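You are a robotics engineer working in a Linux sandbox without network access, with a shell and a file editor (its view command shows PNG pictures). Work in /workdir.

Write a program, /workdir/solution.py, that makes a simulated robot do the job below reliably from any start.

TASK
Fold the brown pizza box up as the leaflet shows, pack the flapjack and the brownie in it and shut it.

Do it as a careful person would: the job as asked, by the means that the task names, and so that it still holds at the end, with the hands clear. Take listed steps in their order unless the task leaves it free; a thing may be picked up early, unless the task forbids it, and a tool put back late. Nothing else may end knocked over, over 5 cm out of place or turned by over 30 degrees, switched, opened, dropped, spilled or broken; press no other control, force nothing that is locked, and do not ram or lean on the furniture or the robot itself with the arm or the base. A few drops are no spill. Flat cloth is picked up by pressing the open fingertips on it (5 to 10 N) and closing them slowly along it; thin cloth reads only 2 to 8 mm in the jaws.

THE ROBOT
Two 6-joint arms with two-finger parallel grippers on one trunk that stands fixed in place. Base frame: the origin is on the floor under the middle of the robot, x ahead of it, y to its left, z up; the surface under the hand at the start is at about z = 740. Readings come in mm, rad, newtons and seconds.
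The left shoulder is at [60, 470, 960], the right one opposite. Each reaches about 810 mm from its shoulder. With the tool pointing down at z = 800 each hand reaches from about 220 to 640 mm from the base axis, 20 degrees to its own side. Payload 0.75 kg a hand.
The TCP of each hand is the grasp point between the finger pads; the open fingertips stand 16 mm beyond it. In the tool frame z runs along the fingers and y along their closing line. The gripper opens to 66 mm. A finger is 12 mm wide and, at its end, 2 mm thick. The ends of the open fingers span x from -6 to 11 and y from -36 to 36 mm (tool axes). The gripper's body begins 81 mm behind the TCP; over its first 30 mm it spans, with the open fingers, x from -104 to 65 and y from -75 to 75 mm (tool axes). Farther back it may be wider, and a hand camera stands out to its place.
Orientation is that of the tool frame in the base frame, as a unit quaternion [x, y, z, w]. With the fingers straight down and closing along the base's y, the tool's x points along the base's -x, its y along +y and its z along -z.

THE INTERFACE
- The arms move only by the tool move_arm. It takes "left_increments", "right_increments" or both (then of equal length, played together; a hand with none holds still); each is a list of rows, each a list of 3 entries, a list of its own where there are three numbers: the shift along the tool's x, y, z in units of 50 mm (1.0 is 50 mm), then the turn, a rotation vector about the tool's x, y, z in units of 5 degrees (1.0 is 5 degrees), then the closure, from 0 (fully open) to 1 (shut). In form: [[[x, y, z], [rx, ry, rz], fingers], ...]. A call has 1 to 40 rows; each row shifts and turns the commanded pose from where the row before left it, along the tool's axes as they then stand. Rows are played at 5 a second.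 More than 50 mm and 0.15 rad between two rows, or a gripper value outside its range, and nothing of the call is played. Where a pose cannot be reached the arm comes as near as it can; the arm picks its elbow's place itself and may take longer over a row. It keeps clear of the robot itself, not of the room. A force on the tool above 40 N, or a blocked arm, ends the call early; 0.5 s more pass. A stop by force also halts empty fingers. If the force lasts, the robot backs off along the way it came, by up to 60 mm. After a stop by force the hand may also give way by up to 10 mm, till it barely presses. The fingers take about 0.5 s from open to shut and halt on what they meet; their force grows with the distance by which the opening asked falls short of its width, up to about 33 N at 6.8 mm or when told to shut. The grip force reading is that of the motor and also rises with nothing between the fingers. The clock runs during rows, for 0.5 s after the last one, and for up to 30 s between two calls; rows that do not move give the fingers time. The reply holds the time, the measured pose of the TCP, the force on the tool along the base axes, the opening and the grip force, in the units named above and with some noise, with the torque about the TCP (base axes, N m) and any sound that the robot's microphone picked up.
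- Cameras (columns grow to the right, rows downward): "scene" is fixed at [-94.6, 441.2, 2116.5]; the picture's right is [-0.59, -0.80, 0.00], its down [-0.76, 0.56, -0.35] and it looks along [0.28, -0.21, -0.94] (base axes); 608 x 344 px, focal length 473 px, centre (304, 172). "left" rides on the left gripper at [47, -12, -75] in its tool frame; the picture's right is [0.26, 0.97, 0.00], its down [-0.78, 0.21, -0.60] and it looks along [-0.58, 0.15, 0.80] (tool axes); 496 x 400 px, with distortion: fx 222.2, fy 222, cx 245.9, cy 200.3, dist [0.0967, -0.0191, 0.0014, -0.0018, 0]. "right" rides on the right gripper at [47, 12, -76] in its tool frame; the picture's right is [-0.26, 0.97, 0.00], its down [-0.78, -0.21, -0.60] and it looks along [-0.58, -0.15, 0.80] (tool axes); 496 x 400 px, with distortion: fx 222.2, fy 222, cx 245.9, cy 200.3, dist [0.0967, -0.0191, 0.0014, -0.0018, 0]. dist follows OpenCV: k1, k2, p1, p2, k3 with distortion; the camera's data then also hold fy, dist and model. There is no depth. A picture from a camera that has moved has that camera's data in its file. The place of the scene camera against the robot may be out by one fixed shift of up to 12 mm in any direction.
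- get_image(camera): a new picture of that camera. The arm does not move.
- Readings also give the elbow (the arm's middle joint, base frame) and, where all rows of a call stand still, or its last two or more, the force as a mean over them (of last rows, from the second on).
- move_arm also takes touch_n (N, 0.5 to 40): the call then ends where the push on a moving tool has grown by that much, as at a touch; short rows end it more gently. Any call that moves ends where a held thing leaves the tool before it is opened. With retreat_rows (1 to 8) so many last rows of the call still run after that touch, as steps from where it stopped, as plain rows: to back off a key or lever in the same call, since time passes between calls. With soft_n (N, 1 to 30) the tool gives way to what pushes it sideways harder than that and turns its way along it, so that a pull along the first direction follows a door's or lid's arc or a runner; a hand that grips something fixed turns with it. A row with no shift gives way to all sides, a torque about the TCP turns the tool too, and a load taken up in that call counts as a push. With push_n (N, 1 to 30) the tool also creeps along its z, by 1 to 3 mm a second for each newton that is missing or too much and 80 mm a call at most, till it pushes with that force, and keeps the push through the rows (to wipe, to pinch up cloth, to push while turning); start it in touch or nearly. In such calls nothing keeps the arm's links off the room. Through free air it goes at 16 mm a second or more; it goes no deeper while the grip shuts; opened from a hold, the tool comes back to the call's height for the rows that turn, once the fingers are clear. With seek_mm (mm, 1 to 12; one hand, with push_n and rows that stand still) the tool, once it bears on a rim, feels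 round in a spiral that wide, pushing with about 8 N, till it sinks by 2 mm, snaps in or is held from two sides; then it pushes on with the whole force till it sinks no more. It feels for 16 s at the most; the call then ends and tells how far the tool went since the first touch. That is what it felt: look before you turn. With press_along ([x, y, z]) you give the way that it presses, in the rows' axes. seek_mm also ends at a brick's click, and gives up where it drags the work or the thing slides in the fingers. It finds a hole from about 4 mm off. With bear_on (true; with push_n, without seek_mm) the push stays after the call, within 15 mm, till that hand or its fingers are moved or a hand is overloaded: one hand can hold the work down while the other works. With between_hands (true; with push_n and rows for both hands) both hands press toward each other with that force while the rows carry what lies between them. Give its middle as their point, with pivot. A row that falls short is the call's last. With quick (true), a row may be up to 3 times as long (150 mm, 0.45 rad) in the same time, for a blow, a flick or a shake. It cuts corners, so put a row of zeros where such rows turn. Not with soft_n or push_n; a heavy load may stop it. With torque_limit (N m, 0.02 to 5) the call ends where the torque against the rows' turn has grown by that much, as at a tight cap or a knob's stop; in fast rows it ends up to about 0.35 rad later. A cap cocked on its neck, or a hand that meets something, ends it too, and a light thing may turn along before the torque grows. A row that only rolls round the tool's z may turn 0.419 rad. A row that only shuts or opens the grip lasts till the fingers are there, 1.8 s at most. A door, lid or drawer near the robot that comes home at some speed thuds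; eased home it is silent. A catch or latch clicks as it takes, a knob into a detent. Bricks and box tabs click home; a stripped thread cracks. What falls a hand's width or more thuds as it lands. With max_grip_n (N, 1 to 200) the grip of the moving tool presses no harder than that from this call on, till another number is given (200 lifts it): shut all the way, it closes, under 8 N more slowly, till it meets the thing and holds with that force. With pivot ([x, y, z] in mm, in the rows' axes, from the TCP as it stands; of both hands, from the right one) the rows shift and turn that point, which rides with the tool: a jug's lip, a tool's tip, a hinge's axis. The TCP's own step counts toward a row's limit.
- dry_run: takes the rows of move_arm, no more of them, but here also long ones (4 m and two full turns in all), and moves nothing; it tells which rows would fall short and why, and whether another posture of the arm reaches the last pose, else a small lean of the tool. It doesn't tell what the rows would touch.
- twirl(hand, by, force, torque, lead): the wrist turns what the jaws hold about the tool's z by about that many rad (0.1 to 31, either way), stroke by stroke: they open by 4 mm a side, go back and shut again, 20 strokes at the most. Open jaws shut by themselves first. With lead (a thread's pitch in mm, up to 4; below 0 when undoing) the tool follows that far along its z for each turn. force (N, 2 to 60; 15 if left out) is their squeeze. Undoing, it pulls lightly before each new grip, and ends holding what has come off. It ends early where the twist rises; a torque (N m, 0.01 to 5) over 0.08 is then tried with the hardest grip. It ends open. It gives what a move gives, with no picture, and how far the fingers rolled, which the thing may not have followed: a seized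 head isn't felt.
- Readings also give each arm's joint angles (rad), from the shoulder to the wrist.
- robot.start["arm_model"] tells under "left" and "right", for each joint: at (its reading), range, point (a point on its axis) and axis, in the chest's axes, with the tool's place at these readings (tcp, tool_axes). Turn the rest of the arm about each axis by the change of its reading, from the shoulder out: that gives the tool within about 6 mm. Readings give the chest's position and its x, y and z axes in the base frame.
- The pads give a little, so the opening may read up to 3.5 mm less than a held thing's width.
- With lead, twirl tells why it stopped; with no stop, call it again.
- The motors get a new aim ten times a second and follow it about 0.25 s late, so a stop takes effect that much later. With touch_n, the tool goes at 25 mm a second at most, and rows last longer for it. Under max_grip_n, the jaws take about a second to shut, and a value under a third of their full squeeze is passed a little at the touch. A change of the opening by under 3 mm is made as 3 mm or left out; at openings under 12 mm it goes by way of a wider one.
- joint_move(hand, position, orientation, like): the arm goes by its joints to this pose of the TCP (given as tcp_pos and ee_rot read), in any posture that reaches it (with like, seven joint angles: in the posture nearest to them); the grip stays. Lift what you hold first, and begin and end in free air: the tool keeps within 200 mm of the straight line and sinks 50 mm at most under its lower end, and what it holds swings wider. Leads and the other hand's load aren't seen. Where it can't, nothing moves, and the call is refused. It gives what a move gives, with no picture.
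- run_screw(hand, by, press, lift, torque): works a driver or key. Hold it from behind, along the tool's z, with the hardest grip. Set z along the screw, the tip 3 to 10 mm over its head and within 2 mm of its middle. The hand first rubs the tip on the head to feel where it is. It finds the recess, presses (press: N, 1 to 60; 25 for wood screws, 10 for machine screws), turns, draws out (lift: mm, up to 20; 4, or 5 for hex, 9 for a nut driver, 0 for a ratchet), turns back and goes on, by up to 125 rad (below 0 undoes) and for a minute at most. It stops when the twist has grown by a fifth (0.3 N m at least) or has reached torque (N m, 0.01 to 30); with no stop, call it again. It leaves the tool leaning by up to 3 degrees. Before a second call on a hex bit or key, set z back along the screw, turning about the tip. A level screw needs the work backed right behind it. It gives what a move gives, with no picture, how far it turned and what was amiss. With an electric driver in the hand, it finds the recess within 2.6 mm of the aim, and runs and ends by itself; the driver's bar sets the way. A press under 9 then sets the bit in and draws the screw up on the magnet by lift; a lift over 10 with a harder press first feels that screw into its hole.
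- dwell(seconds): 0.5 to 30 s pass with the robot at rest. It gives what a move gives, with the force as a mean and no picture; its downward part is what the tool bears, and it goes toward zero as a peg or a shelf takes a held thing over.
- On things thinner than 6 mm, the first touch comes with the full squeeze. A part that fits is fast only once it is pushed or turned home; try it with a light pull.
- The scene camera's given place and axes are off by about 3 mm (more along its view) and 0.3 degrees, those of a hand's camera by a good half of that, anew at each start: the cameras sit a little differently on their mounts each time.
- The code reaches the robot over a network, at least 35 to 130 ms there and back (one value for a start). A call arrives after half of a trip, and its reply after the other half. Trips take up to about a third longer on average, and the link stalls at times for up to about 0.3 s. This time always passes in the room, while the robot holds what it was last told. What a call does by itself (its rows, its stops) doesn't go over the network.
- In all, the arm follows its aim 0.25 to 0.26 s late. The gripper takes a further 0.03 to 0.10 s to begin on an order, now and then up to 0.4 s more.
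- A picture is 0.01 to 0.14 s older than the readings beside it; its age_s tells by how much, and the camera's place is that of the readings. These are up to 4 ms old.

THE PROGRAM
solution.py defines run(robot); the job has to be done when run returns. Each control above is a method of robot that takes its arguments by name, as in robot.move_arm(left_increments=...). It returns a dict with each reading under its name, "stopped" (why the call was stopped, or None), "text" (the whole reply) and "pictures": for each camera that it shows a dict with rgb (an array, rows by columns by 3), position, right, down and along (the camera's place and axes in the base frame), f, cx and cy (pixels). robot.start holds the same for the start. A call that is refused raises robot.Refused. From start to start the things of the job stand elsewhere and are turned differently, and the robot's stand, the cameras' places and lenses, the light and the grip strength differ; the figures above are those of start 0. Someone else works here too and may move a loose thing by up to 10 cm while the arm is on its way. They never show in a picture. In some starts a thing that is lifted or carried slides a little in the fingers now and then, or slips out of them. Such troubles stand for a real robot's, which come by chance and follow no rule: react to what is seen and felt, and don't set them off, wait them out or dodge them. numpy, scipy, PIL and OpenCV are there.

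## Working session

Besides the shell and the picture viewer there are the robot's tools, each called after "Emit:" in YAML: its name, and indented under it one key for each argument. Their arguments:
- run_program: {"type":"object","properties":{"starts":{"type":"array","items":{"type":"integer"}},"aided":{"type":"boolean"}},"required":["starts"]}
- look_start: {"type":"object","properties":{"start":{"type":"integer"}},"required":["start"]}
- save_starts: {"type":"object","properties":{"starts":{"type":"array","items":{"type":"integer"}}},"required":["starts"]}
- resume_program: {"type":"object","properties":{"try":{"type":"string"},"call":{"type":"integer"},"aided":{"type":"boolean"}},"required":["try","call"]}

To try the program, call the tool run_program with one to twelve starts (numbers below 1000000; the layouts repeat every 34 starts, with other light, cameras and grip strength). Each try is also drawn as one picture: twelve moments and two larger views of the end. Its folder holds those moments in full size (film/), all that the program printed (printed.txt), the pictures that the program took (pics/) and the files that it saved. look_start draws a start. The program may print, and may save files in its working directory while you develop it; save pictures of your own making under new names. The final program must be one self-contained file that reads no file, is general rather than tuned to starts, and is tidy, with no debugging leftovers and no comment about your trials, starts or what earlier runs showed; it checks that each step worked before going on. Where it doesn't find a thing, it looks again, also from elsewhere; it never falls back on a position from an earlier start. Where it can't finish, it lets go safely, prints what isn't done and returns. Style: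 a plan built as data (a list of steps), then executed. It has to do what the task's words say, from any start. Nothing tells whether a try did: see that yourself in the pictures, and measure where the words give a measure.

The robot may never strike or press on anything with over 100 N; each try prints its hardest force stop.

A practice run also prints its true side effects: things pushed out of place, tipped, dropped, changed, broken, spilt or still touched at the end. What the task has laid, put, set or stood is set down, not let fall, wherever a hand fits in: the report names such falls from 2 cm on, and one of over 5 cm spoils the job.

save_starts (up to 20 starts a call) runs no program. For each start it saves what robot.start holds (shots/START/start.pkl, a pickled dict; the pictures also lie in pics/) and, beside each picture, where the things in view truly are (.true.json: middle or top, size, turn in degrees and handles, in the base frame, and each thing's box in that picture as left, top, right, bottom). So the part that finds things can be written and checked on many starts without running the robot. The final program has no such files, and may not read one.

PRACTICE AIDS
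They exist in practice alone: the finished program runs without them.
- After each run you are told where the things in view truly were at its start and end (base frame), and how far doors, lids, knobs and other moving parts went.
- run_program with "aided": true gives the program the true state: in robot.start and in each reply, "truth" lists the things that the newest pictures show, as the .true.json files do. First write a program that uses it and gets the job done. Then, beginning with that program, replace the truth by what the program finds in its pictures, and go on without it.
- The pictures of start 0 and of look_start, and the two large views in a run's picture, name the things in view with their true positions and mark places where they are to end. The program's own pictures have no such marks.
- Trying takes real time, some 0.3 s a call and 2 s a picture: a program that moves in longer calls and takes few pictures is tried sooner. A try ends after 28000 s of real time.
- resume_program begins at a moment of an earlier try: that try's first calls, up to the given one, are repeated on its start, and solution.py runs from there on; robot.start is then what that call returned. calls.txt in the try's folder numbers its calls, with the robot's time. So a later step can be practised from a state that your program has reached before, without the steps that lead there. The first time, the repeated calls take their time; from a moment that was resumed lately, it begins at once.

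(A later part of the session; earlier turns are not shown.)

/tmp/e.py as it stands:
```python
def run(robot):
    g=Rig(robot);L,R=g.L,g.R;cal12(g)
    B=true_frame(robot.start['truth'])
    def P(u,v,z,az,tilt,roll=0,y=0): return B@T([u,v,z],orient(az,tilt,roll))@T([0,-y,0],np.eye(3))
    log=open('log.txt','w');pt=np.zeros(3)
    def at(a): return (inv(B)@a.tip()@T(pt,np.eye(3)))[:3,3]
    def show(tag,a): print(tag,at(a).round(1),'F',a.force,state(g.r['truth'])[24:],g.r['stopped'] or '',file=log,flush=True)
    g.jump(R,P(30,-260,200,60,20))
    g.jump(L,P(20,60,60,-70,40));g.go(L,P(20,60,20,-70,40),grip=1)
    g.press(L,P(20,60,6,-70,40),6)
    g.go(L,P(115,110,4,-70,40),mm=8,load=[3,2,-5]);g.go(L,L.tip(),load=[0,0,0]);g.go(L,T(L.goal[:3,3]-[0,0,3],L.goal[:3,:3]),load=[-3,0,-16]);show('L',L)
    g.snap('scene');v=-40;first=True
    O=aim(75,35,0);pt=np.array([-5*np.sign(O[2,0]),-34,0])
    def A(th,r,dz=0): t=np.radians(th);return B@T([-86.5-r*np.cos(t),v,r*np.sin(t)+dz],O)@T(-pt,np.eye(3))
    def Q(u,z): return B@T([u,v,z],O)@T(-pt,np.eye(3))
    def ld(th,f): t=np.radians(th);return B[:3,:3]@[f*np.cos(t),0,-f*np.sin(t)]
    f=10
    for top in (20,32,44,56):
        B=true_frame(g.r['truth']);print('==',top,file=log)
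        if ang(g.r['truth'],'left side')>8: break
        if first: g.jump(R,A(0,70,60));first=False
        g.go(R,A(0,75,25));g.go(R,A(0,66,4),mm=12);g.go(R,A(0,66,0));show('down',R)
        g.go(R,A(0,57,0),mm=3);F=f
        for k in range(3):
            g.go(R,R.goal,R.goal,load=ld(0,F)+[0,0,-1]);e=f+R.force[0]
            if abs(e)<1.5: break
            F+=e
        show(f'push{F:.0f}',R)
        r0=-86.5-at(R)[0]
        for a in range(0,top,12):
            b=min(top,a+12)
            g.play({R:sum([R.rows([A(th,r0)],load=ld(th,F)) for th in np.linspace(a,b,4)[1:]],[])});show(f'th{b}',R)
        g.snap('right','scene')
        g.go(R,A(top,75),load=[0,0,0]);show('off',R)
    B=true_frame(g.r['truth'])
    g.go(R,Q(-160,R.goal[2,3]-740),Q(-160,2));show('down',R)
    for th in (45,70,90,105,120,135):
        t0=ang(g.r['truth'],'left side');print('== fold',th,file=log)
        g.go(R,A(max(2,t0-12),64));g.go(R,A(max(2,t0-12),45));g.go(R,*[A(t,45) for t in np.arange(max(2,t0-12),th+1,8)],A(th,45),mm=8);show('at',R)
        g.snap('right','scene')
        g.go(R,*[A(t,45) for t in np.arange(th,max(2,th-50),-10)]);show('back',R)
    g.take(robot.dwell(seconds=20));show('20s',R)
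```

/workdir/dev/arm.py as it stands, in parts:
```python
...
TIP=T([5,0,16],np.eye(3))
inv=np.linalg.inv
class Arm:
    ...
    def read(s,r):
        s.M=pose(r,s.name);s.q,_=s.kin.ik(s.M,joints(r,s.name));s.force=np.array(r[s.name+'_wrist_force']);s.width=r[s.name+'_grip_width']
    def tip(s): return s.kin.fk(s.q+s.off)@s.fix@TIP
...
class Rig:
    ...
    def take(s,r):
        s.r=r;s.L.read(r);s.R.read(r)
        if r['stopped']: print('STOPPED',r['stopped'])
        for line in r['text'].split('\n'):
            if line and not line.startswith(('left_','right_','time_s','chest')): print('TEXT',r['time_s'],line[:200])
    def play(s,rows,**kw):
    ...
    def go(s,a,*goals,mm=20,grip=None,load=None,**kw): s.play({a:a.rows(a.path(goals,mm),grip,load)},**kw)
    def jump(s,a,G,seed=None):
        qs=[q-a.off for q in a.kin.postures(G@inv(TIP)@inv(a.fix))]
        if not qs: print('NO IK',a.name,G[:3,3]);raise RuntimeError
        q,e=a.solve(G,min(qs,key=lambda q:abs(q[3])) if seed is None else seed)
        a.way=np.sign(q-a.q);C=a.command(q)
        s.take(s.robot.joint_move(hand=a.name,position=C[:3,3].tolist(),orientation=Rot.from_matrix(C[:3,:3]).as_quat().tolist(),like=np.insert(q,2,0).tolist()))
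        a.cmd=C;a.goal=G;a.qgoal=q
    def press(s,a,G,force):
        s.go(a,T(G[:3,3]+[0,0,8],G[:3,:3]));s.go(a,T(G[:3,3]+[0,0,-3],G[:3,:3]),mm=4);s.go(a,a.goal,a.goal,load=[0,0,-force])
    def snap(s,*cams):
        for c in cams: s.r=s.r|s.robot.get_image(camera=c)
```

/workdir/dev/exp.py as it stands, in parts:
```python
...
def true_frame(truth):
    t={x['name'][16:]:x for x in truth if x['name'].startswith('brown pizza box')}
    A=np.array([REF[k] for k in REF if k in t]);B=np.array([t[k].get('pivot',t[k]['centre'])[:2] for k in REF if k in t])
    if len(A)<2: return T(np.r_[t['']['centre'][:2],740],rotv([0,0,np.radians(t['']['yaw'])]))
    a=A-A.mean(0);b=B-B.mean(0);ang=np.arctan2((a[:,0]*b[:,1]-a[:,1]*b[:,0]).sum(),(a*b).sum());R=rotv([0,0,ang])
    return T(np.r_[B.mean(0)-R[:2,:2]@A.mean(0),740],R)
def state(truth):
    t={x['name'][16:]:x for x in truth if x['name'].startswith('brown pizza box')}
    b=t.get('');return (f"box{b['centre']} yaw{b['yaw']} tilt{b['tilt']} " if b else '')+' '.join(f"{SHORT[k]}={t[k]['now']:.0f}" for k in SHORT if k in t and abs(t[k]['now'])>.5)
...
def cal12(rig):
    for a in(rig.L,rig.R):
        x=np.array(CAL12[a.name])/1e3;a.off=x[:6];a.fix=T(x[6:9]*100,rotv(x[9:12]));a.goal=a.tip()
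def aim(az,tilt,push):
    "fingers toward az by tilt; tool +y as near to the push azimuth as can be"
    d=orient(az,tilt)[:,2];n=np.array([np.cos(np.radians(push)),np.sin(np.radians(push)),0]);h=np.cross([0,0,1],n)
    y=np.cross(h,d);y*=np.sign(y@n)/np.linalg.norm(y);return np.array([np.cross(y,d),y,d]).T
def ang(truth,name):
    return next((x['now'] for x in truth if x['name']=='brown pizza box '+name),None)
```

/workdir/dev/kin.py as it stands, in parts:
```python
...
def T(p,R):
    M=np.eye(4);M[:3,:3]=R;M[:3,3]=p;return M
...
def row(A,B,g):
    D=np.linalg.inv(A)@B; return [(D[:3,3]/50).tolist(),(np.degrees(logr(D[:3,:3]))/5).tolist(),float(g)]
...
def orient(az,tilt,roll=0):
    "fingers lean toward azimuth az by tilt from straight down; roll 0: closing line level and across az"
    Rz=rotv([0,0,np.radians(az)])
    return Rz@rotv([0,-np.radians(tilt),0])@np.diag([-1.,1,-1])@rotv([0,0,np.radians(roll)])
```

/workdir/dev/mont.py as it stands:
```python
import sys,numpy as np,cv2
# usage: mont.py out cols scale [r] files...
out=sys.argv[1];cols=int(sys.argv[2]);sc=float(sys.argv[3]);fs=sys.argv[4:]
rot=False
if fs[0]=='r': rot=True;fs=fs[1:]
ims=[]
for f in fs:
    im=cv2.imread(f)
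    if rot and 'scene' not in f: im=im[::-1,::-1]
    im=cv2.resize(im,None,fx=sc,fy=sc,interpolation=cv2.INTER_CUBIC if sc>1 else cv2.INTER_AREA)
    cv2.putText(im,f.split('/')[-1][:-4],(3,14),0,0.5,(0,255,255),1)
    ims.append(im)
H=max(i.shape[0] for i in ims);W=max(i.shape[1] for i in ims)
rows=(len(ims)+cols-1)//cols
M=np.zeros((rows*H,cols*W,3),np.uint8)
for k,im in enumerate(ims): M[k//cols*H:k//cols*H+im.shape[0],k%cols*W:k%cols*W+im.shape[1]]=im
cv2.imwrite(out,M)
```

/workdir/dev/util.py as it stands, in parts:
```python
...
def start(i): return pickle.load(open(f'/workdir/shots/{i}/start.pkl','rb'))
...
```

```bash
cd /workdir && python3 - <<'EOF'
s=open('/workdir/dev/arm.py').read()
s=s.replace("('left_','right_','time_s','chest')","('left_','right_','time_s','chest','left joints','right joints')")
open('/workdir/dev/arm.py','w').write(s)
s=open('/tmp/e.py').read()
s=s.replace("g.press(L,P(20,60,6,-70,40),6)","g.press(L,P(20,30,6,-70,40),6)").replace("P(115,110,4,-70,40)","P(115,65,4,-70,40)").replace("load=[-3,0,-16]","load=[-6,0,-20]").replace("v=-40","v=-15").replace("f=10\n","f=20\n")
s=s.replace("g.jump(L,P(20,60,60,-70,40));g.go(L,P(20,60,20,-70,40),grip=1)","g.jump(L,P(20,30,60,-70,40));g.go(L,P(20,30,20,-70,40),grip=1)")
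s=s.replace("range(0,top,12)","range(0,top,8)").replace("a+12","a+8").replace("np.linspace(a,b,4)","np.linspace(a,b,3)")
s=s.replace("    g.go(R,Q(-160","    if ang(g.r['truth'],'left side')<4: return\n    g.go(R,Q(-160").replace("(20,32,44,56)","(24,40,56)")
open('/tmp/e.py','w').write(s)
EOF
cat dev/kin.py dev/arm.py dev/exp.py /tmp/e.py > solution.py
```

```text
(no output)
```

Emit:
run_program:
  starts: [12]
  aided: true

```text
start 12: the program ran to its end; ended at 51 s after 52 calls; force stops 0; side effects: bake box is still touched; picture: runs/016_start12/film.png
truly, at the start (base frame, mm): brown pizza box middle [330.0, 9.0, 741.0], turned 0.0 degrees; flapjack middle [257.0, -355.0, 748.0], turned -143.0 degrees; brown pizza box inside top [330.0, 11.0, 743.0], turned 0.0 degrees; brownie middle [443.0, -264.0, 748.0], turned -76.0 degrees; brown pizza box back wall middle [329.0, 129.0, 741.0], turned to -0.0 degrees (shut 90.0, open 0.0); brown pizza box right side middle [445.0, 10.0, 741.0], turned to -0.0 degrees (shut 90.0, open 0.0); brown pizza box right back ear middle [444.0, 127.0, 741.0], turned to 0.0 degrees (shut 90.0, open 0.0); brown pizza box left side middle [214.0, 9.0, 741.0], turned to 0.0 degrees (shut 90.0, open 0.0); brown pizza box left back ear middle [214.0, 126.0, 741.0], turned to 0.0 degrees (shut 90.0, open 0.0); brown pizza box front wall middle [330.0, -111.0, 741.0], turned to -0.0 degrees (shut 90.0, open 0.0); brown pizza box lid middle [329.0, 244.0, 741.0], turned to 0.0 degrees (shut 90.0, open 0.0); brown pizza box right front ear middle [445.0, -108.0, 741.0], turned to -0.0 degrees (shut 90.0, open 0.0); brown pizza box wall top middle [330.0, -143.0, 741.0], turned to -0.0 degrees (shut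 90.0, open 0.0); brown pizza box right lid wing middle [433.0, 248.0, 741.0], turned to 0.0 degrees (shut 90.0, open 0.0); brown pizza box left front ear middle [215.0, -109.0, 741.0], turned to -0.0 degrees (shut 90.0, open 0.0); brown pizza box left lid wing middle [224.0, 248.0, 741.0], turned to 0.0 degrees (shut 90.0, open 0.0)
truly, at the end (base frame, mm): brown pizza box middle [447.0, 34.0, 741.0], turned 10.0 degrees; flapjack middle [257.0, -355.0, 748.0], turned -143.0 degrees; brown pizza box inside top [447.0, 36.0, 743.0], turned 10.0 degrees; brownie middle [443.0, -264.0, 748.0], turned -76.0 degrees; brown pizza box back wall middle [427.0, 153.0, 741.0], turned to 0.0 degrees (shut 90.0, open 0.0); brown pizza box left side middle [334.0, 15.0, 742.0], turned to 0.1 degrees (shut 90.0, open 0.0); brown pizza box right side middle [561.0, 54.0, 742.0], turned to 0.3 degrees (shut 90.0, open 0.0); brown pizza box left front ear middle [353.0, -100.0, 742.0], turned to 0.0 degrees (shut 90.0, open 0.0); brown pizza box right back ear middle [541.0, 169.0, 742.0], turned to 0.0 degrees (shut 90.0, open 0.0); brown pizza box left back ear middle [314.0, 132.0, 742.0], turned to 0.1 degrees (shut 90.0, open 0.0); brown pizza box front wall middle [467.0, -84.0, 742.0], turned to 0.0 degrees (shut 90.0, open 0.0); brown pizza box wall top middle [472.0, -116.0, 742.0], turned to -0.0 degrees (shut 90.0, open 0.0); brown pizza box right front ear middle [580.0, -63.0, 742.0], turned to 1.0 degrees (shut 90.0, open 0.0); brown pizza box lid middle [408.0, 267.0, 741.0], turned to -0.0 degrees (shut 90.0, open 0.0); brown pizza box inner wall middle [477.0, -147.0, 742.0], turned to -0.0 degrees (shut 90.0, open 0.0); brown pizza box right lid wing middle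 [511.0, 287.0, 742.0], turned to 0.0 degrees (shut 90.0, open 0.0)
truly, parts that move: brown pizza box back wall turns from 90 (shut) to 0 (open) degrees: -0 at the start, -0 to -0 on the way, 0 at the end; brown pizza box right side turns from 90 (shut) to 0 (open) degrees: -0 at the start, -0 to 0.3 on the way, 0.3 at the end; brown pizza box right back ear turns from 90 (shut) to 0 (open) degrees: 0 at the start, 0 to 0 on the way, 0 at the end; brown pizza box left side turns from 90 (shut) to 0 (open) degrees: 0 at the start, 0 to 12.7 on the way, 0.1 at the end; brown pizza box left back ear turns from 90 (shut) to 0 (open) degrees: 0 at the start, 0 to 0.1 on the way, 0.1 at the end; brown pizza box front wall turns from 90 (shut) to 0 (open) degrees: -0 at the start, -0 to 0.1 on the way, 0 at the end; brown pizza box lid turns from 90 (shut) to 0 (open) degrees: 0 at the start, 0 to 0 on the way, -0 at the end; brown pizza box right front ear turns from 90 (shut) to 0 (open) degrees: -0 at the start, -0 to 1.1 on the way, 1 at the end
```

```bash
cd /workdir && cat $(ls -d runs/* | tail -1)/log.txt
```

```text
L [108.2  53.1   6.7] F [ 2.   1.3 23.4] yaw3.0 tilt0  
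== 24
down [-150.5  -12.9    0.8] F [-1.1 -3.4  3.9] yaw3.0 tilt0  
push33 [-130.5  -14.4    2.5] F [-17.5  -4.8   2.5] yaw5.0 tilt0 LS=2 rfe=1 
th8 [-112.3  -17.6    7.6] F [-17.2  -2.2  -1.1] yaw8.0 tilt0 LS=7 rfe=1 
th16 [-112.   -17.7    8.2] F [-12.9   1.   -2.7] yaw8.0 tilt0 LS=8 rfe=1 
th24 [-109.8  -21.8    8.3] F [-11.4   1.1  -2.5] yaw9.0 tilt0 LS=7 rfe=1 
off [-154.4  -14.3   28.1] F [ 1.6  1.  -1.9] yaw9.0 tilt0 rfe=1 
== 40
down [-151.3  -13.6    0.3] F [-0.4 -3.4  3.7] yaw9.0 tilt0 rfe=1 
push20 [-142.8  -15.4    0.3] F [-18.8 -11.4   5.9] yaw9.0 tilt0 rfe=1 
th8 [-142.6  -15.3    0.4] F [-14.4  -6.6  -2.8] yaw9.0 tilt0 rfe=1 
th16 [-142.4  -15.3    5.7] F [-12.4  -3.1  -2.9] yaw9.0 tilt0 LS=6 rfe=1 
th24 [-141.8  -15.5    9.4] F [-11.4  -0.9  -3. ] yaw9.0 tilt0 LS=10 rfe=1 
th32 [-141.5  -15.7   12.7] F [-9.6  0.7 -3.9] yaw9.0 tilt0 LS=13 rfe=1 
th40 [-102.7  -36.8   26. ] F [ 0.1 -0.6 -2.2] yaw9.0 tilt0 rfe=1 
off [-145.   -13.2   46.3] F [ 1.4  2.9 -1.1] yaw9.0 tilt0 rfe=1 
== 56
down [-152.4  -11.9    0.4] F [-2.9 -4.7  6. ] yaw9.0 tilt0 rfe=1 
push20 [-141.9  -13.3    0.4] F [-19.1 -12.7   7.5] yaw9.0 tilt0 rfe=1 
th8 [-141.7  -13.2    1. ] F [-15.1  -3.4  -3.1] yaw9.0 tilt0 LS=1 rfe=1 
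th16 [-141.6  -13.6    7.2] F [-14.1  -1.   -2.3] yaw9.0 tilt0 LS=7 rfe=1 
th24 [-140.8  -13.5   10.5] F [-11.9   0.   -2.9] yaw9.0 tilt0 LS=10 rfe=1 
th32 [-112.5  -28.    23.5] F [ 0.9 -0.2 -1.1] yaw9.0 tilt0 rfe=1 
th40 [-102.6  -34.8   26.4] F [-0.5 -0.5 -1. ] yaw9.0 tilt0 rfe=1 
th48 [-104.2  -33.6   28.8] F [-0.2 -0.6 -0.4] yaw9.0 tilt0 rfe=1 
th56 [-105.4  -32.8   31.3] F [-0.6 -1.5 -0.4] yaw9.0 tilt0 rfe=1 
off [-130.6  -14.7   62. ] F [ 1.8  2.1 -2.2] yaw10.0 tilt0 rfe=1 
```

```bash
cd /workdir && cat > /tmp/e.py <<'EOF'
def run(robot):
    g=Rig(robot);L,R=g.L,g.R;cal12(g)
    B=true_frame(robot.start['truth'])
    def P(u,v,z,az,tilt,roll=0,y=0): return B@T([u,v,z],orient(az,tilt,roll))@T([0,-y,0],np.eye(3))
    log=open('log.txt','w');pt=np.zeros(3)
    def at(a): return (inv(B)@a.tip()@T(pt,np.eye(3)))[:3,3]
    def show(tag,a): print(tag,at(a).round(1),'F',a.force,'L',L.force,state(g.r['truth'])[3:],ang(g.r['truth'],'left side'),g.r['stopped'] or '',file=log,flush=True)
    g.jump(R,P(30,-260,200,60,20))
    g.jump(L,P(20,10,60,-70,40));g.go(L,P(20,10,20,-70,40),grip=1)
    g.press(L,P(20,10,6,-70,40),6)
    g.go(L,P(118,55,4,-70,40),mm=8,load=[3,2,-5]);g.go(L,L.tip(),load=[0,0,0]);g.go(L,T(L.goal[:3,3]-[0,0,3],L.goal[:3,:3]),load=[0,0,-26]);g.go(L,L.goal,load=[-9,0,-26]);show('L',L)
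    g.snap('scene');v=-10;first=True
    O=aim(75,35,0);pt=np.array([-5*np.sign(O[2,0]),-34,0])
    def A(th,r,dz=0): t=np.radians(th);return B@T([-86.5-r*np.cos(t),v,r*np.sin(t)+dz],O)@T(-pt,np.eye(3))
    def Q(u,z): return B@T([u,v,z],O)@T(-pt,np.eye(3))
    def ld(th,f,ft=0): t=np.radians(th);return B[:3,:3]@[f*np.cos(t)+ft*np.sin(t),0,-f*np.sin(t)+ft*np.cos(t)]
    for F in (20,26):
        B=true_frame(g.r['truth']);print('==',F,file=log)
        if ang(g.r['truth'],'left side')>8: break
        if first: g.jump(R,A(0,70,60));first=False
        g.go(R,A(0,70,25));g.go(R,A(0,66,4),mm=12);g.go(R,A(0,66,0));show('down',R)
        g.go(R,A(0,57,0),mm=3)
        g.go(R,R.goal,R.goal,R.goal,load=ld(0,F)+[0,0,-1]);show('push',R)
        B=true_frame(g.r['truth']);r0=-86.5-at(R)[0];ft=0
        for k in range(22):
            p=at(R);th=np.degrees(np.arctan2(p[2],-86.5-p[0]))
            if np.hypot(p[2],-86.5-p[0])<r0-10 or th>42: break
            ft=min(0.33*(th+3),7)+2
            g.go(R,A(th+4,r0),load=ld(th,F,ft));show(f'th{th:.0f}',R)
        g.snap('right','scene')
        g.go(R,A(th,75),load=[0,0,0]);show('off',R)
    B=true_frame(g.r['truth'])
    if ang(g.r['truth'],'left side')<4: return
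    g.go(R,Q(-155,R.goal[2,3]-740),Q(-155,2));show('down',R)
    for th in (45,70,90,105,120,135):
        t0=ang(g.r['truth'],'left side');print('== fold',th,file=log)
        g.go(R,A(max(2,t0-12),64));g.go(R,A(max(2,t0-12),45));g.go(R,*[A(t,45) for t in np.arange(max(2,t0-12),th+1,8)],A(th,45),mm=8,load=ld(th,0,7));show('at',R)
        g.snap('right','scene')
        g.go(R,*[A(t,45) for t in np.arange(th,max(2,th-60),-10)],load=[0,0,0]);show('back',R)
    g.take(robot.dwell(seconds=20));show('20s',R)
EOF
cat dev/kin.py dev/arm.py dev/exp.py /tmp/e.py > solution.py
```

```text
(no output)
```

Emit:
run_program:
  starts: [12]
  aided: true

```text
start 12: the program ran to its end; ended at 88 s after 65 calls; force stops 0; side effects: bake box is still touched; bake box left side is still touched; picture: runs/017_start12/film.png
truly, at the start (base frame, mm): brown pizza box middle [330.0, 9.0, 741.0], turned 0.0 degrees; flapjack middle [257.0, -355.0, 748.0], turned -143.0 degrees; brown pizza box inside top [330.0, 11.0, 743.0], turned 0.0 degrees; brownie middle [443.0, -264.0, 748.0], turned -76.0 degrees; brown pizza box back wall middle [329.0, 129.0, 741.0], turned to -0.0 degrees (shut 90.0, open 0.0); brown pizza box right side middle [445.0, 10.0, 741.0], turned to -0.0 degrees (shut 90.0, open 0.0); brown pizza box right back ear middle [444.0, 127.0, 741.0], turned to 0.0 degrees (shut 90.0, open 0.0); brown pizza box left side middle [214.0, 9.0, 741.0], turned to 0.0 degrees (shut 90.0, open 0.0); brown pizza box left back ear middle [214.0, 126.0, 741.0], turned to 0.0 degrees (shut 90.0, open 0.0); brown pizza box front wall middle [330.0, -111.0, 741.0], turned to -0.0 degrees (shut 90.0, open 0.0); brown pizza box lid middle [329.0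, 244.0, 741.0], turned to 0.0 degrees (shut 90.0, open 0.0); brown pizza box right front ear middle [445.0, -108.0, 741.0], turned to -0.0 degrees (shut 90.0, open 0.0); brown pizza box wall top middle [330.0, -143.0, 741.0], turned to -0.0 degrees (shut 90.0, open 0.0); brown pizza box right lid wing middle [433.0, 248.0, 741.0], turned to 0.0 degrees (shut 90.0, open 0.0); brown pizza box left front ear middle [215.0, -109.0, 741.0], turned to -0.0 degrees (shut 90.0, open 0.0); brown pizza box left lid wing middle [224.0, 248.0, 741.0], turned to 0.0 degrees (shut 90.0, open 0.0)
truly, at the end (base frame, mm): brown pizza box middle [413.0, 32.0, 741.0], turned 4.0 degrees; flapjack middle [257.0, -355.0, 748.0], turned -143.0 degrees; brown pizza box inside top [413.0, 34.0, 743.0], turned 4.0 degrees; brownie middle [443.0, -264.0, 748.0], turned -76.0 degrees; brown pizza box left side middle [323.0, 26.0, 770.0], turned to 83.3 degrees (shut 90.0, open 0.0); brown pizza box right side middle [528.0, 40.0, 742.0], turned to 0.0 degrees (shut 90.0, open 0.0); brown pizza box back wall middle [404.0, 152.0, 741.0], turned to 0.0 degrees (shut 90.0, open 0.0); brown pizza box left front ear middle [331.0, -92.0, 770.0], turned to -1.0 degrees (shut 90.0, open 0.0); brown pizza box right back ear middle [519.0, 157.0, 742.0], turned to 0.0 degrees (shut 90.0, open 0.0); brown pizza box front wall middle [421.0, -88.0, 742.0], turned to 0.0 degrees (shut 90.0, open 0.0); brown pizza box left back ear middle [314.0, 143.0, 770.0], turned to -1.0 degrees (shut 90.0, open 0.0); brown pizza box wall top middle [424.0, -120.0, 742.0], turned to -0.0 degrees (shut 90.0, open 0.0); brown pizza box right front ear middle [536.0, -77.0, 742.0], turned to 0.1 degrees (shut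 90.0, open 0.0); brown pizza box inner wall middle [426.0, -151.0, 742.0], turned to -0.0 degrees (shut 90.0, open 0.0); brown pizza box lid middle [396.0, 267.0, 742.0], turned to -0.0 degrees (shut 90.0, open 0.0); leaflet middle [662.0, 91.0, 873.0], turned -91.0 degrees
truly, parts that move: brown pizza box back wall turns from 90 (shut) to 0 (open) degrees: -0 at the start, -0 to -0 on the way, 0 at the end; brown pizza box right side turns from 90 (shut) to 0 (open) degrees: -0 at the start, -0 to -0 on the way, 0 at the end; brown pizza box right back ear turns from 90 (shut) to 0 (open) degrees: 0 at the start, 0 to 0 on the way, 0 at the end; brown pizza box left side turns from 90 (shut) to 0 (open) degrees: 0 at the start, 0 to 136 on the way, 83.3 at the end; brown pizza box left back ear turns from 90 (shut) to 0 (open) degrees: 0 at the start, -2.2 to 0 on the way, -1 at the end; brown pizza box front wall turns from 90 (shut) to 0 (open) degrees: -0 at the start, -0 to -0 on the way, 0 at the end; brown pizza box lid turns from 90 (shut) to 0 (open) degrees: 0 at the start, 0 to 0 on the way, -0 at the end; brown pizza box right front ear turns from 90 (shut) to 0 (open) degrees: -0 at the start, -0 to 0.1 on the way, 0.1 at the end
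```

```bash
cd /workdir && cat $(ls -d runs/* | tail -1)/log.txt | sed 's/, 741.0\]/]/; s/tilt0//'
```

```text
L [112.1  43.4   6.3] F [ 3.6  4.5 29. ] L [ 3.6  4.5 29. ] [413.0, 31.0] yaw4.0   0.0 
== 20
down [-150.7   -7.8    0.9] F [-0.6 -0.5  1.6] L [ 4.7  1.  30.7] [413.0, 31.0] yaw4.0   0.0 
push [-143.2   -8.6    0.6] F [-16.3  -5.2   1.9] L [ 8.  -2.5 26.3] [413.0, 31.0] yaw4.0   0.0 
th1 [-142.3   -6.6    5.8] F [-15.2  -1.5  -2.2] L [ 8.8 -0.9 28.6] [413.0, 32.0] yaw4.0  LS=5 5.4 
th6 [-141.4   -6.8   11.3] F [-14.8  -0.8  -2.6] L [ 8.2 -1.2 28.7] [414.0, 32.0] yaw4.0  LS=11 11.1 
th12 [-140.6   -6.    15.9] F [-14.5  -6.   -1.9] L [ 7.4  0.6 30.1] [414.0, 32.0] yaw4.0  LS=16 15.6 
th16 [-138.9   -5.4   20.3] F [-14.8  -6.2  -0.4] L [ 7.2  0.5 28.5] [414.0, 32.0] yaw4.0  LS=20 20.0 
th21 [-136.1   -5.3   26. ] F [-14.9  -8.    0.7] L [ 8.4  0.1 28.3] [414.0, 32.0] yaw4.0  LS=27 26.8 
th28 [-132.7   -5.1   32.1] F [-14.8  -6.5   3.5] L [ 8.4  1.2 29.3] [414.0, 32.0] yaw4.0  LS=34 33.7 
th35 [-124.    -4.4   42.5] F [-6.3  0.8 -1. ] L [ 7.2 -2.1 30.1] [414.0, 33.0] yaw4.0  LS=40 40.1 
off [-136.8   -9.1   54.3] F [ 1.3  1.8 -1.6] L [ 4.9  1.9 31. ] [414.0, 33.0] yaw4.0  LS=17 16.9 
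== 26
down [-155.5  -10.     2.2] F [-0.8 -1.   1.4] L [ 4.9  1.3 31.2] [414.0, 32.0] yaw4.0  LS=17 16.9 
== fold 45
at [-117.2   -6.3   36.2] F [-3.3  0.  -3. ] L [ 5.4  0.3 29.9] [414.0, 32.0] yaw4.0  LS=57 56.6 
back [-136.2  -10.3    1.6] F [-0.7  0.3  1.2] L [ 5.   1.8 31.3] [414.0, 32.0] yaw4.0  LS=26 26.1 
== fold 70
at [-99.9  -9.7  41.5] F [-3.3 -0.2 -2.3] L [ 6.4  0.4 29.6] [414.0, 32.0] yaw4.0  LS=76 75.5 
back [-130.2  -10.1   14.1] F [0.1 0.6 1.4] L [ 5.5  2.2 31.6] [414.0, 32.0] yaw4.0  LS=37 36.8 
== fold 90
at [-87.2 -10.9  43.8] F [-5.4 -3.  -0.4] L [ 5.5  2.1 30.5] [414.0, 32.0] yaw4.0  LS=91 91.3 
back [-121.6  -10.5   29.3] F [-0.7  1.2  0.7] L [ 5.2  2.5 31.2] [414.0, 32.0] yaw4.0  LS=50 50.4 
== fold 105
at [-75.8  -9.6  42.3] F [-5.  -2.2  1.3] L [ 6.   1.5 30.2] [413.0, 32.0] yaw4.0  LS=107 107.1 
back [-113.5  -10.4   35.4] F [ 1.   2.5 -1.7] L [ 4.2  2.3 31.5] [413.0, 32.0] yaw4.0  LS=61 60.8 
== fold 120
at [-67.7 -10.5  36.9] F [-5.6 -0.1  0.8] L [ 6.   1.9 31.2] [413.0, 32.0] yaw4.0  LS=120 120.4 
back [-104.6  -12.1   40.3] F [ 0.6  2.8 -1.9] L [ 4.4  1.8 31.1] [413.0, 32.0] yaw4.0  LS=71 71.2 
== fold 135
at [-59.1 -10.1  29.9] F [-6.6 -4.6  5.8] L [ 5.3  0.8 30.2] [413.0, 32.0] yaw4.0  LS=136 lbe=-2 lfe=-2 135.8 
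back [-93.3  -9.9  42.4] F [ 0.8  2.2 -2.7] L [ 3.9  2.6 31.5] [413.0, 32.0] yaw4.0  LS=84 lbe=-1 lfe=-1 83.6 
20s [-94.4  -9.8  44.6] F [ 0.4  1.  -0.8] L [ 4.4  3.  32. ] [413.0, 32.0] yaw4.0  LS=83 lbe=-1 lfe=-1 83.3 
```

```bash
cd /workdir
sed -n 20,32p runs/017_start12/calls.txt | tr '\n' ';'
cat > /tmp/e2.py <<'EOF'
def run(robot):
    g=Rig(robot);L,R=g.L,g.R;cal12(g)
    g.snap('scene');B=true_frame(g.r['truth'])
    log=open('log.txt','w');v=-10
    def at(a): return (inv(B)@a.tip()@T(pt,np.eye(3)))[:3,3]
    def show(tag,a): print(tag,at(a).round(1),'F',a.force,ang(g.r['truth'],'left side'),g.r['stopped'] or '',file=log,flush=True)
    O=aim(75,35,0);pt=np.array([-5*np.sign(O[2,0]),-34,0])
    def A(th,r,dz=0): t=np.radians(th);return B@T([-86.5-r*np.cos(t),v,r*np.sin(t)+dz],O)@T(-pt,np.eye(3))
    def Q(u,z): return B@T([u,v,z],O)@T(-pt,np.eye(3))
    def ld(th,f,ft=0): t=np.radians(th);return B[:3,:3]@[f*np.cos(t)+ft*np.sin(t),0,-f*np.sin(t)+ft*np.cos(t)]
    g.jump(R,Q(-152,45));g.go(R,Q(-155,3));show('down',R)
    for th,wait in ((55,0),(90,0),(90,0),(90,10),(90,30),(110,0),(130,0),(150,0),(170,0),(170,10)):
        t0=ang(g.r['truth'],'left side');print('== fold',th,wait,file=log)
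        a=max(3,t0-20)
        g.go(R,A(a,45));g.go(R,*[A(t,45) for t in np.arange(a,th+1,8)],A(th,45),mm=10,load=ld(th,0,7));show('at',R)
        if wait: g.take(robot.dwell(seconds=wait));show('waited',R)
        g.snap('scene')
        g.go(R,*[A(t,45) for t in np.arange(th,max(2,th-90),-10)],load=[0,0,0]);g.go(R,Q(-152,R.goal[2,3]-740));show('back',R)
        g.go(R,Q(-152,max(3,45*np.sin(np.radians(ang(g.r['truth'],'left side')-20)))))
    g.snap('scene','right');g.take(robot.dwell(seconds=30));show('30s',R)
EOF
cat dev/kin.py dev/arm.py dev/exp.py /tmp/e2.py > solution.py
```

```text
20 25.3 s move_arm;21 26.1 s move_arm;22 26.8 s move_arm;23 27.6 s move_arm;24 28.4 s move_arm;25 28.4 s get_image;26 28.5 s get_image;27 29.6 s move_arm;28 31.3 s move_arm;29 32.1 s move_arm;30 32.8 s move_arm;31 34.8 s move_arm;32 34.9 s get_image;
```

Emit:
resume_program:
  try: "017_start12"
  call: 27
  aided: true

```text
start 12: the program crashed; ended at 38 s after 8 calls; force stops 0; side effects: bake box is still touched; picture: runs/018_start12/film.png
truly, at the start (base frame, mm): brown pizza box middle [330.0, 9.0, 741.0], turned 0.0 degrees; flapjack middle [257.0, -355.0, 748.0], turned -143.0 degrees; brown pizza box inside top [330.0, 11.0, 743.0], turned 0.0 degrees; brownie middle [443.0, -264.0, 748.0], turned -76.0 degrees; brown pizza box back wall middle [329.0, 129.0, 741.0], turned to -0.0 degrees (shut 90.0, open 0.0); brown pizza box right side middle [445.0, 10.0, 741.0], turned to -0.0 degrees (shut 90.0, open 0.0); brown pizza box right back ear middle [444.0, 127.0, 741.0], turned to 0.0 degrees (shut 90.0, open 0.0); brown pizza box left side middle [214.0, 9.0, 741.0], turned to 0.0 degrees (shut 90.0, open 0.0); brown pizza box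 left back ear middle [214.0, 126.0, 741.0], turned to 0.0 degrees (shut 90.0, open 0.0); brown pizza box front wall middle [330.0, -111.0, 741.0], turned to -0.0 degrees (shut 90.0, open 0.0); brown pizza box lid middle [329.0, 244.0, 741.0], turned to 0.0 degrees (shut 90.0, open 0.0); brown pizza box right front ear middle [445.0, -108.0, 741.0], turned to -0.0 degrees (shut 90.0, open 0.0); brown pizza box wall top middle [330.0, -143.0, 741.0], turned to -0.0 degrees (shut 90.0, open 0.0); brown pizza box right lid wing middle [433.0, 248.0, 741.0], turned to 0.0 degrees (shut 90.0, open 0.0); brown pizza box left front ear middle [215.0, -109.0, 741.0], turned to -0.0 degrees (shut 90.0, open 0.0); brown pizza box left lid wing middle [224.0, 248.0, 741.0], turned to 0.0 degrees (shut 90.0, open 0.0)
truly, at the end (base frame, mm): brown pizza box middle [414.0, 32.0, 741.0], turned 4.0 degrees; flapjack middle [257.0, -355.0, 748.0], turned -143.0 degrees; brown pizza box inside top [414.0, 34.0, 743.0], turned 4.0 degrees; brownie middle [443.0, -264.0, 748.0], turned -76.0 degrees; brown pizza box left side middle [303.0, 25.0, 756.0], turned to 31.5 degrees (shut 90.0, open 0.0); brown pizza box right side middle [529.0, 40.0, 742.0], turned to 0.0 degrees (shut 90.0, open 0.0); brown pizza box left front ear middle [311.0, -92.0, 756.0], turned to 0.0 degrees (shut 90.0, open 0.0); brown pizza box back wall middle [406.0, 152.0, 741.0], turned to 0.0 degrees (shut 90.0, open 0.0); brown pizza box right back ear middle [521.0, 157.0, 742.0], turned to 0.0 degrees (shut 90.0, open 0.0); brown pizza box left back ear middle [296.0, 143.0, 756.0], turned to 0.0 degrees (shut 90.0, open 0.0); brown pizza box front wall middle [422.0, -88.0, 742.0], turned to 0.0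 degrees (shut 90.0, open 0.0); brown pizza box right front ear middle [536.0, -77.0, 742.0], turned to 0.1 degrees (shut 90.0, open 0.0); brown pizza box wall top middle [424.0, -119.0, 742.0], turned to -0.0 degrees (shut 90.0, open 0.0); brown pizza box inner wall middle [426.0, -151.0, 742.0], turned to -0.0 degrees (shut 90.0, open 0.0); brown pizza box lid middle [399.0, 267.0, 742.0], turned to -0.0 degrees (shut 90.0, open 0.0); leaflet middle [662.0, 91.0, 873.0], turned -91.0 degrees
truly, parts that move: brown pizza box back wall turns from 90 (shut) to 0 (open) degrees: -0 at the start, -0 to -0 on the way, 0 at the end; brown pizza box right side turns from 90 (shut) to 0 (open) degrees: -0 at the start, -0 to -0 on the way, 0 at the end; brown pizza box right back ear turns from 90 (shut) to 0 (open) degrees: 0 at the start, 0 to 0 on the way, 0 at the end; brown pizza box left side turns from 90 (shut) to 0 (open) degrees: 0 at the start, 0 to 66.8 on the way, 31.5 at the end; brown pizza box left back ear turns from 90 (shut) to 0 (open) degrees: 0 at the start, 0 to 0 on the way, 0 at the end; brown pizza box front wall turns from 90 (shut) to 0 (open) degrees: -0 at the start, -0 to -0 on the way, 0 at the end; brown pizza box lid turns from 90 (shut) to 0 (open) degrees: 0 at the start, 0 to 0 on the way, -0 at the end; brown pizza box right front ear turns from 90 (shut) to 0 (open) degrees: -0 at the start, -0 to 0.1 on the way, 0.1 at the end
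Traceback (most recent call last):
  File "solution.py", line 160, in run
    g.go(R,Q(-152,max(3,45*np.sin(np.radians(ang(g.r['truth'],'left side')-20)))))
                                             ~~~~~~~~~~~~~~~~~~~~~~~~~~~~~^~~
TypeError: unsupported operand type(s) for -: 'NoneType' and 'int'
```

```bash
cd /workdir && cat $(ls -d runs/* | tail -1)/log.txt
```

```text
down [-155.7  -12.5    3.9] F [-0.6 -0.5  1.3] 16.9 
== fold 55 0
at [-108.3   -8.3   41.5] F [-2.6  0.6 -3. ] 66.8 
back [-151.8  -10.    11.4] F [ 1.1  1.5 -2.2] None 
```

```bash
cd /workdir && sed -i "s/^        g.snap('scene')$//; s/g.go(R,Q(-155,3));show/g.go(R,Q(-155,3));g.snap('right');show/; s/g.snap('scene','right');g.take/g.take/" /tmp/e2.py && cat dev/kin.py dev/arm.py dev/exp.py /tmp/e2.py > solution.py
```

```text
(no output)
```

Emit:
resume_program:
  try: "017_start12"
  call: 27
  aided: true

```text
start 12: the program ran to its end; ended at 195 s after 58 calls; force stops 0; side effects: bake box is still touched; picture: runs/019_start12/film.png
truly, at the start (base frame, mm): brown pizza box middle [330.0, 9.0, 741.0], turned 0.0 degrees; flapjack middle [257.0, -355.0, 748.0], turned -143.0 degrees; brown pizza box inside top [330.0, 11.0, 743.0], turned 0.0 degrees; brownie middle [443.0, -264.0, 748.0], turned -76.0 degrees; brown pizza box back wall middle [329.0, 129.0, 741.0], turned to -0.0 degrees (shut 90.0, open 0.0); brown pizza box right side middle [445.0, 10.0, 741.0], turned to -0.0 degrees (shut 90.0, open 0.0); brown pizza box right back ear middle [444.0, 127.0, 741.0], turned to 0.0 degrees (shut 90.0, open 0.0); brown pizza box left side middle [214.0, 9.0, 741.0], turned to 0.0 degrees (shut 90.0, open 0.0); brown pizza box left back ear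 middle [214.0, 126.0, 741.0], turned to 0.0 degrees (shut 90.0, open 0.0); brown pizza box front wall middle [330.0, -111.0, 741.0], turned to -0.0 degrees (shut 90.0, open 0.0); brown pizza box lid middle [329.0, 244.0, 741.0], turned to 0.0 degrees (shut 90.0, open 0.0); brown pizza box right front ear middle [445.0, -108.0, 741.0], turned to -0.0 degrees (shut 90.0, open 0.0); brown pizza box wall top middle [330.0, -143.0, 741.0], turned to -0.0 degrees (shut 90.0, open 0.0); brown pizza box right lid wing middle [433.0, 248.0, 741.0], turned to 0.0 degrees (shut 90.0, open 0.0); brown pizza box left front ear middle [215.0, -109.0, 741.0], turned to -0.0 degrees (shut 90.0, open 0.0); brown pizza box left lid wing middle [224.0, 248.0, 741.0], turned to 0.0 degrees (shut 90.0, open 0.0)
truly, at the end (base frame, mm): brown pizza box middle [412.0, 32.0, 741.0], turned 4.0 degrees; flapjack middle [257.0, -355.0, 748.0], turned -143.0 degrees; brown pizza box inside top [412.0, 34.0, 743.0], turned 4.0 degrees; brownie middle [443.0, -264.0, 748.0], turned -76.0 degrees; brown pizza box left side middle [329.0, 26.0, 770.0], turned to 96.4 degrees (shut 90.0, open 0.0); brown pizza box right side middle [527.0, 40.0, 742.0], turned to 0.0 degrees (shut 90.0, open 0.0); brown pizza box left front ear middle [316.0, -84.0, 772.0], turned to -45.0 degrees (shut 90.0, open 0.0); brown pizza box back wall middle [403.0, 152.0, 741.0], turned to 0.0 degrees (shut 90.0, open 0.0); brown pizza box left back ear middle [300.0, 133.0, 772.0], turned to -45.0 degrees (shut 90.0, open 0.0); brown pizza box right back ear middle [518.0, 157.0, 742.0], turned to 0.0 degrees (shut 90.0, open 0.0); brown pizza box front wall middle [421.0, -88.0, 741.0], turned to -0.0 degrees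 (shut 90.0, open 0.0); brown pizza box right front ear middle [535.0, -77.0, 742.0], turned to 0.1 degrees (shut 90.0, open 0.0); brown pizza box wall top middle [423.0, -120.0, 742.0], turned to -0.0 degrees (shut 90.0, open 0.0); brown pizza box inner wall middle [425.0, -151.0, 742.0], turned to -0.0 degrees (shut 90.0, open 0.0); brown pizza box lid middle [395.0, 267.0, 742.0], turned to -0.0 degrees (shut 90.0, open 0.0); leaflet middle [662.0, 91.0, 873.0], turned -91.0 degrees
truly, parts that move: brown pizza box back wall turns from 90 (shut) to 0 (open) degrees: -0 at the start, -0 to -0 on the way, 0 at the end; brown pizza box right side turns from 90 (shut) to 0 (open) degrees: -0 at the start, -0 to -0 on the way, 0 at the end; brown pizza box right back ear turns from 90 (shut) to 0 (open) degrees: 0 at the start, 0 to 0 on the way, 0 at the end; brown pizza box left side turns from 90 (shut) to 0 (open) degrees: 0 at the start, 0 to 161.4 on the way, 96.4 at the end; brown pizza box left back ear turns from 90 (shut) to 0 (open) degrees: 0 at the start, -78.9 to 0 on the way, -45 at the end; brown pizza box front wall turns from 90 (shut) to 0 (open) degrees: -0 at the start, -0 to -0 on the way, -0 at the end; brown pizza box lid turns from 90 (shut) to 0 (open) degrees: 0 at the start, 0 to 0 on the way, -0 at the end; brown pizza box right front ear turns from 90 (shut) to 0 (open) degrees: -0 at the start, -0 to 0.1 on the way, 0.1 at the end
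```

```bash
cd /workdir && cat $(ls -d runs/* | tail -1)/log.txt
```

```text
down [-156.2  -11.9    4. ] F [-0.6 -0.4  1.2] 16.9 
== fold 55 0
at [-107.8   -8.2   41.5] F [-3.3 -0.3 -3.5] 67.2 
back [-151.6   -9.5   11.6] F [ 1.4  1.9 -2.4] 31.5 
== fold 90 0
at [-86.1 -10.5  44.6] F [-5.7 -2.3 -2.4] 92.5 
back [-153.9   -8.5   15.3] F [ 0.8  1.5 -1.1] 45.4 
== fold 90 0
at [-84.2 -10.9  44.7] F [-6.3 -3.8 -0.1] 95.5 
back [-150.8   -9.7   17.2] F [ 1.7  2.2 -1.3] 48.7 
== fold 90 10
at [-83.2  -9.5  46.2] F [-5.8 -2.8  0.3] 96.7 
waited [-80.7  -9.2  46.3] F [-3.  -2.8  0.2] 100.0 
back [-152.4   -9.3   16.6] F [ 0.7  1.4 -2.8] 57.8 
== fold 90 30
at [-83.5 -11.1  46.2] F [-5.8 -2.5  0. ] 96.7 
waited [-80.1 -10.8  46.4] F [-3.  -2.   0.4] 101.3 
back [-153.9   -9.6   15.9] F [ 0.9  1.6 -1.6] 59.0 
== fold 110 0
at [-70.8  -9.9  38.9] F [-5.5 -4.3  0.4] 116.5 
back [-152.7   -8.8   30.2] F [ 0.9  2.7 -1.4] 62.5 
== fold 130 0
at [-62.   -9.3  33.6] F [-4.9 -2.2  2.2] 130.7 
back [-153.9   -8.9   43.3] F [ 1.6  2.1 -1.1] 68.8 
== fold 150 0
at [-58.6  -6.2  23.9] F [-12.8 -12.1  15.8] 143.2 
back [-153.9   -9.5   51.5] F [ 0.6  2.4 -1.8] 75.9 
== fold 170 0
at [-56.1  -0.8  18.5] F [-13.4 -15.4  26. ] 152.1 
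back [-152.7   -7.6   53.2] F [ 1.3  2.2 -1.5] 83.8 
== fold 170 10
at [-51.3  -5.6  14.5] F [-11.1 -15.3  21.3] 161.2 
waited [-50.7  -4.4  14.1] F [-11.2 -13.3  22.2] 161.4 
back [-154.5   -8.3   52.8] F [ 1.   2.6 -0.9] 96.4 
30s [-156.7  -11.4   37.4] F [ 0.2 -0.5  0.6] 96.4 
```

```bash
cd /workdir
cat > /tmp/e2.py <<'EOF'
import pickle,re
def run(robot):
    g=Rig(robot);L,R=g.L,g.R;cal12(g)
    log=open('log.txt','w');out=[]
    g.jump(R,T([380,-120,900],orient(60,0,0)))
    g.jump(L,T([380,60,900],orient(-90,55,0)))
    for grip in (0,1):
        for roll in (-90,-45,0,45,90) if grip==0 else (90,0):
            g.go(R,T([380,-120,900],orient(60+30,0,roll)),grip=grip);g.go(R,R.goal);g.snap('left')
            out.append((grip,roll,R.tip(),L.tip(),L.M,g.r['pictures']['left']))
    pickle.dump(out,open('hand.pkl','wb'))
    for grip in (0,1):
      for z in (745,800,860):
        for az,tilt,roll in ((0,0,0),(0,0,90),(0,0,45),(180,0,0),(90,35,0),(90,20,180),(0,30,0),(0,30,90)):
            if grip and (z>745 or tilt): continue
            G=T([400,-100,900],orient(az,tilt,roll))
            try: g.jump(R,G);g.go(R,G,grip=grip)
            except Exception as e: print('no',az,tilt,roll,file=log);continue
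            A=T([400,-100,z],G[:3,:3])@inv(TIP);C=R.cmd
            rows=[row(C,A,grip)]+[row(A,T(A[:3,3]-[10,0,0],A[:3,:3]),grip)]*30
            t=robot.dry_run(right_increments=rows)['text']
            m=re.search(r'row (\d+): ([^;]*); short by ([\d.]+)',t)
            print(grip,z,az,tilt,roll,(400-10*(int(m[1])-1)+float(m[3]),m[2]) if m else t[:100],file=log,flush=True)
EOF
cat dev/kin.py dev/arm.py dev/exp.py /tmp/e2.py > solution.py
```

```text
(no output)
```

Emit:
run_program:
  starts: [12]

```text
start 12: the program ran to its end; ended at 114 s after 107 calls; force stops 0; side effects: none; picture: runs/020_start12/film.png
truly, at the start (base frame, mm): brown pizza box middle [330.0, 9.0, 741.0], turned 0.0 degrees; flapjack middle [257.0, -355.0, 748.0], turned -143.0 degrees; brown pizza box inside top [330.0, 11.0, 743.0], turned 0.0 degrees; brownie middle [443.0, -264.0, 748.0], turned -76.0 degrees; brown pizza box back wall middle [329.0, 129.0, 741.0], turned to -0.0 degrees (shut 90.0, open 0.0); brown pizza box right side middle [445.0, 10.0, 741.0], turned to -0.0 degrees (shut 90.0, open 0.0); brown pizza box right back ear middle [444.0, 127.0, 741.0], turned to 0.0 degrees (shut 90.0, open 0.0); brown pizza box left side middle [214.0, 9.0, 741.0], turned to 0.0 degrees (shut 90.0, open 0.0); brown pizza box left back ear middle [214.0, 126.0, 741.0], turned to 0.0 degrees (shut 90.0, open 0.0); brown pizza box front wall middle [330.0, -111.0, 741.0], turned to -0.0 degrees (shut 90.0, open 0.0); brown pizza box lid middle [329.0, 244.0, 741.0], turned to 0.0 degrees (shut 90.0, open 0.0); brown pizza box right front ear middle [445.0, -108.0, 741.0], turned to -0.0 degrees (shut 90.0, open 0.0); brown pizza box wall top middle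 [330.0, -143.0, 741.0], turned to -0.0 degrees (shut 90.0, open 0.0); brown pizza box right lid wing middle [433.0, 248.0, 741.0], turned to 0.0 degrees (shut 90.0, open 0.0); brown pizza box left front ear middle [215.0, -109.0, 741.0], turned to -0.0 degrees (shut 90.0, open 0.0); brown pizza box left lid wing middle [224.0, 248.0, 741.0], turned to 0.0 degrees (shut 90.0, open 0.0)
truly, at the end (base frame, mm): brown pizza box middle [330.0, 9.0, 741.0], turned 0.0 degrees; flapjack middle [257.0, -355.0, 748.0], turned -143.0 degrees; brown pizza box inside top [330.0, 11.0, 743.0], turned 0.0 degrees; brownie middle [443.0, -264.0, 748.0], turned -76.0 degrees; brown pizza box right front ear middle [445.0, -108.0, 741.0], turned to -0.0 degrees (shut 90.0, open 0.0); brown pizza box front wall middle [330.0, -111.0, 741.0], turned to -0.0 degrees (shut 90.0, open 0.0); brown pizza box back wall middle [329.0, 129.0, 741.0], turned to -0.0 degrees (shut 90.0, open 0.0); brown pizza box wall top middle [330.0, -143.0, 741.0], turned to -0.0 degrees (shut 90.0, open 0.0); brown pizza box right side middle [445.0, 10.0, 741.0], turned to -0.0 degrees (shut 90.0, open 0.0); brown pizza box right back ear middle [444.0, 127.0, 741.0], turned to 0.0 degrees (shut 90.0, open 0.0); brown pizza box inner wall middle [330.0, -174.0, 741.0], turned to -0.0 degrees (shut 90.0, open 0.0); brown pizza box left side middle [214.0, 9.0, 741.0], turned to 0.0 degrees (shut 90.0, open 0.0); brown pizza box left back ear middle [214.0, 126.0, 741.0], turned to 0.0 degrees (shut 90.0, open 0.0); brown pizza box left front ear middle [215.0, -109.0, 741.0], turned to -0.0 degrees (shut 90.0, open 0.0); brown pizza box lid middle [329.0, 244.0, 741.0], turned to 0.0 degrees (shut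 90.0, open 0.0); brown pizza box right lid wing middle [433.0, 248.0, 741.0], turned to 0.0 degrees (shut 90.0, open 0.0)
truly, parts that move: brown pizza box back wall turns from 90 (shut) to 0 (open) degrees: -0 at the start, -0 to -0 on the way, -0 at the end; brown pizza box right side turns from 90 (shut) to 0 (open) degrees: -0 at the start, -0 to -0 on the way, -0 at the end; brown pizza box right back ear turns from 90 (shut) to 0 (open) degrees: 0 at the start, 0 to 0 on the way, 0 at the end; brown pizza box left side turns from 90 (shut) to 0 (open) degrees: 0 at the start, 0 to 0 on the way, 0 at the end; brown pizza box left back ear turns from 90 (shut) to 0 (open) degrees: 0 at the start, 0 to 0 on the way, 0 at the end; brown pizza box front wall turns from 90 (shut) to 0 (open) degrees: -0 at the start, -0 to -0 on the way, -0 at the end; brown pizza box lid turns from 90 (shut) to 0 (open) degrees: 0 at the start, 0 to 0 on the way, 0 at the end; brown pizza box right front ear turns from 90 (shut) to 0 (open) degrees: -0 at the start, -0 to -0 on the way, -0 at the end
```

```bash
cd /workdir && D=$(ls -d runs/* | tail -1); cat $D/log.txt; python3 dev/mont.py /tmp/m.png 3 0.9 r $(ls $D/pics/*left.png | tail -7)
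```

```text
0 745 0 0 0 (231.0, "the arm would meet the robot's body")
0 745 0 0 90 (253.0, "the arm would meet the robot's body")
0 745 0 0 45 (239.0, "the arm would meet the robot's body")
0 745 180 0 0 (209.0, "the arm would meet the robot's body")
0 745 90 35 0 (253.0, "the arm would meet the robot's body")
0 745 90 20 180 (253.0, "the arm would meet the robot's body")
0 745 0 30 0 (280.0, "the arm would meet the robot's body")
0 745 0 30 90 (476.0, 'joint 6 at its end (1 is at the shoulder)')
0 800 0 0 0 (188.0, "the arm would meet the robot's body")
0 800 0 0 90 (228.0, "the arm would meet the robot's body")
0 800 0 0 45 (221.0, "the arm would meet the robot's body")
0 800 180 0 0 (197.0, "the arm would meet the robot's body")
0 800 90 35 0 (236.0, "the arm would meet the robot's body")
0 800 90 20 180 (233.0, "the arm would meet the robot's body")
0 800 0 30 0 (214.0, "the arm would meet the robot's body")
0 800 0 30 90 (412.0, 'joint 6 at its end (1 is at the shoulder)')
0 860 0 0 0 every row is in reach
0 860 0 0 90 every row is in reach
0 860 0 0 45 every row is in reach
0 860 180 0 0 every row is in reach
0 860 90 35 0 every row is in reach
0 860 90 20 180 every row is in reach
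0 860 0 30 0 every row is in reach
0 860 0 30 90 (359.0, 'joint 6 at its end (1 is at the shoulder)')
1 745 0 0 0 (231.0, "the arm would meet the robot's body")
1 745 0 0 90 (253.0, "the arm would meet the robot's body")
1 745 0 0 45 (239.0, "the arm would meet the robot's body")
1 745 180 0 0 (209.0, "the arm would meet the robot's body")
```

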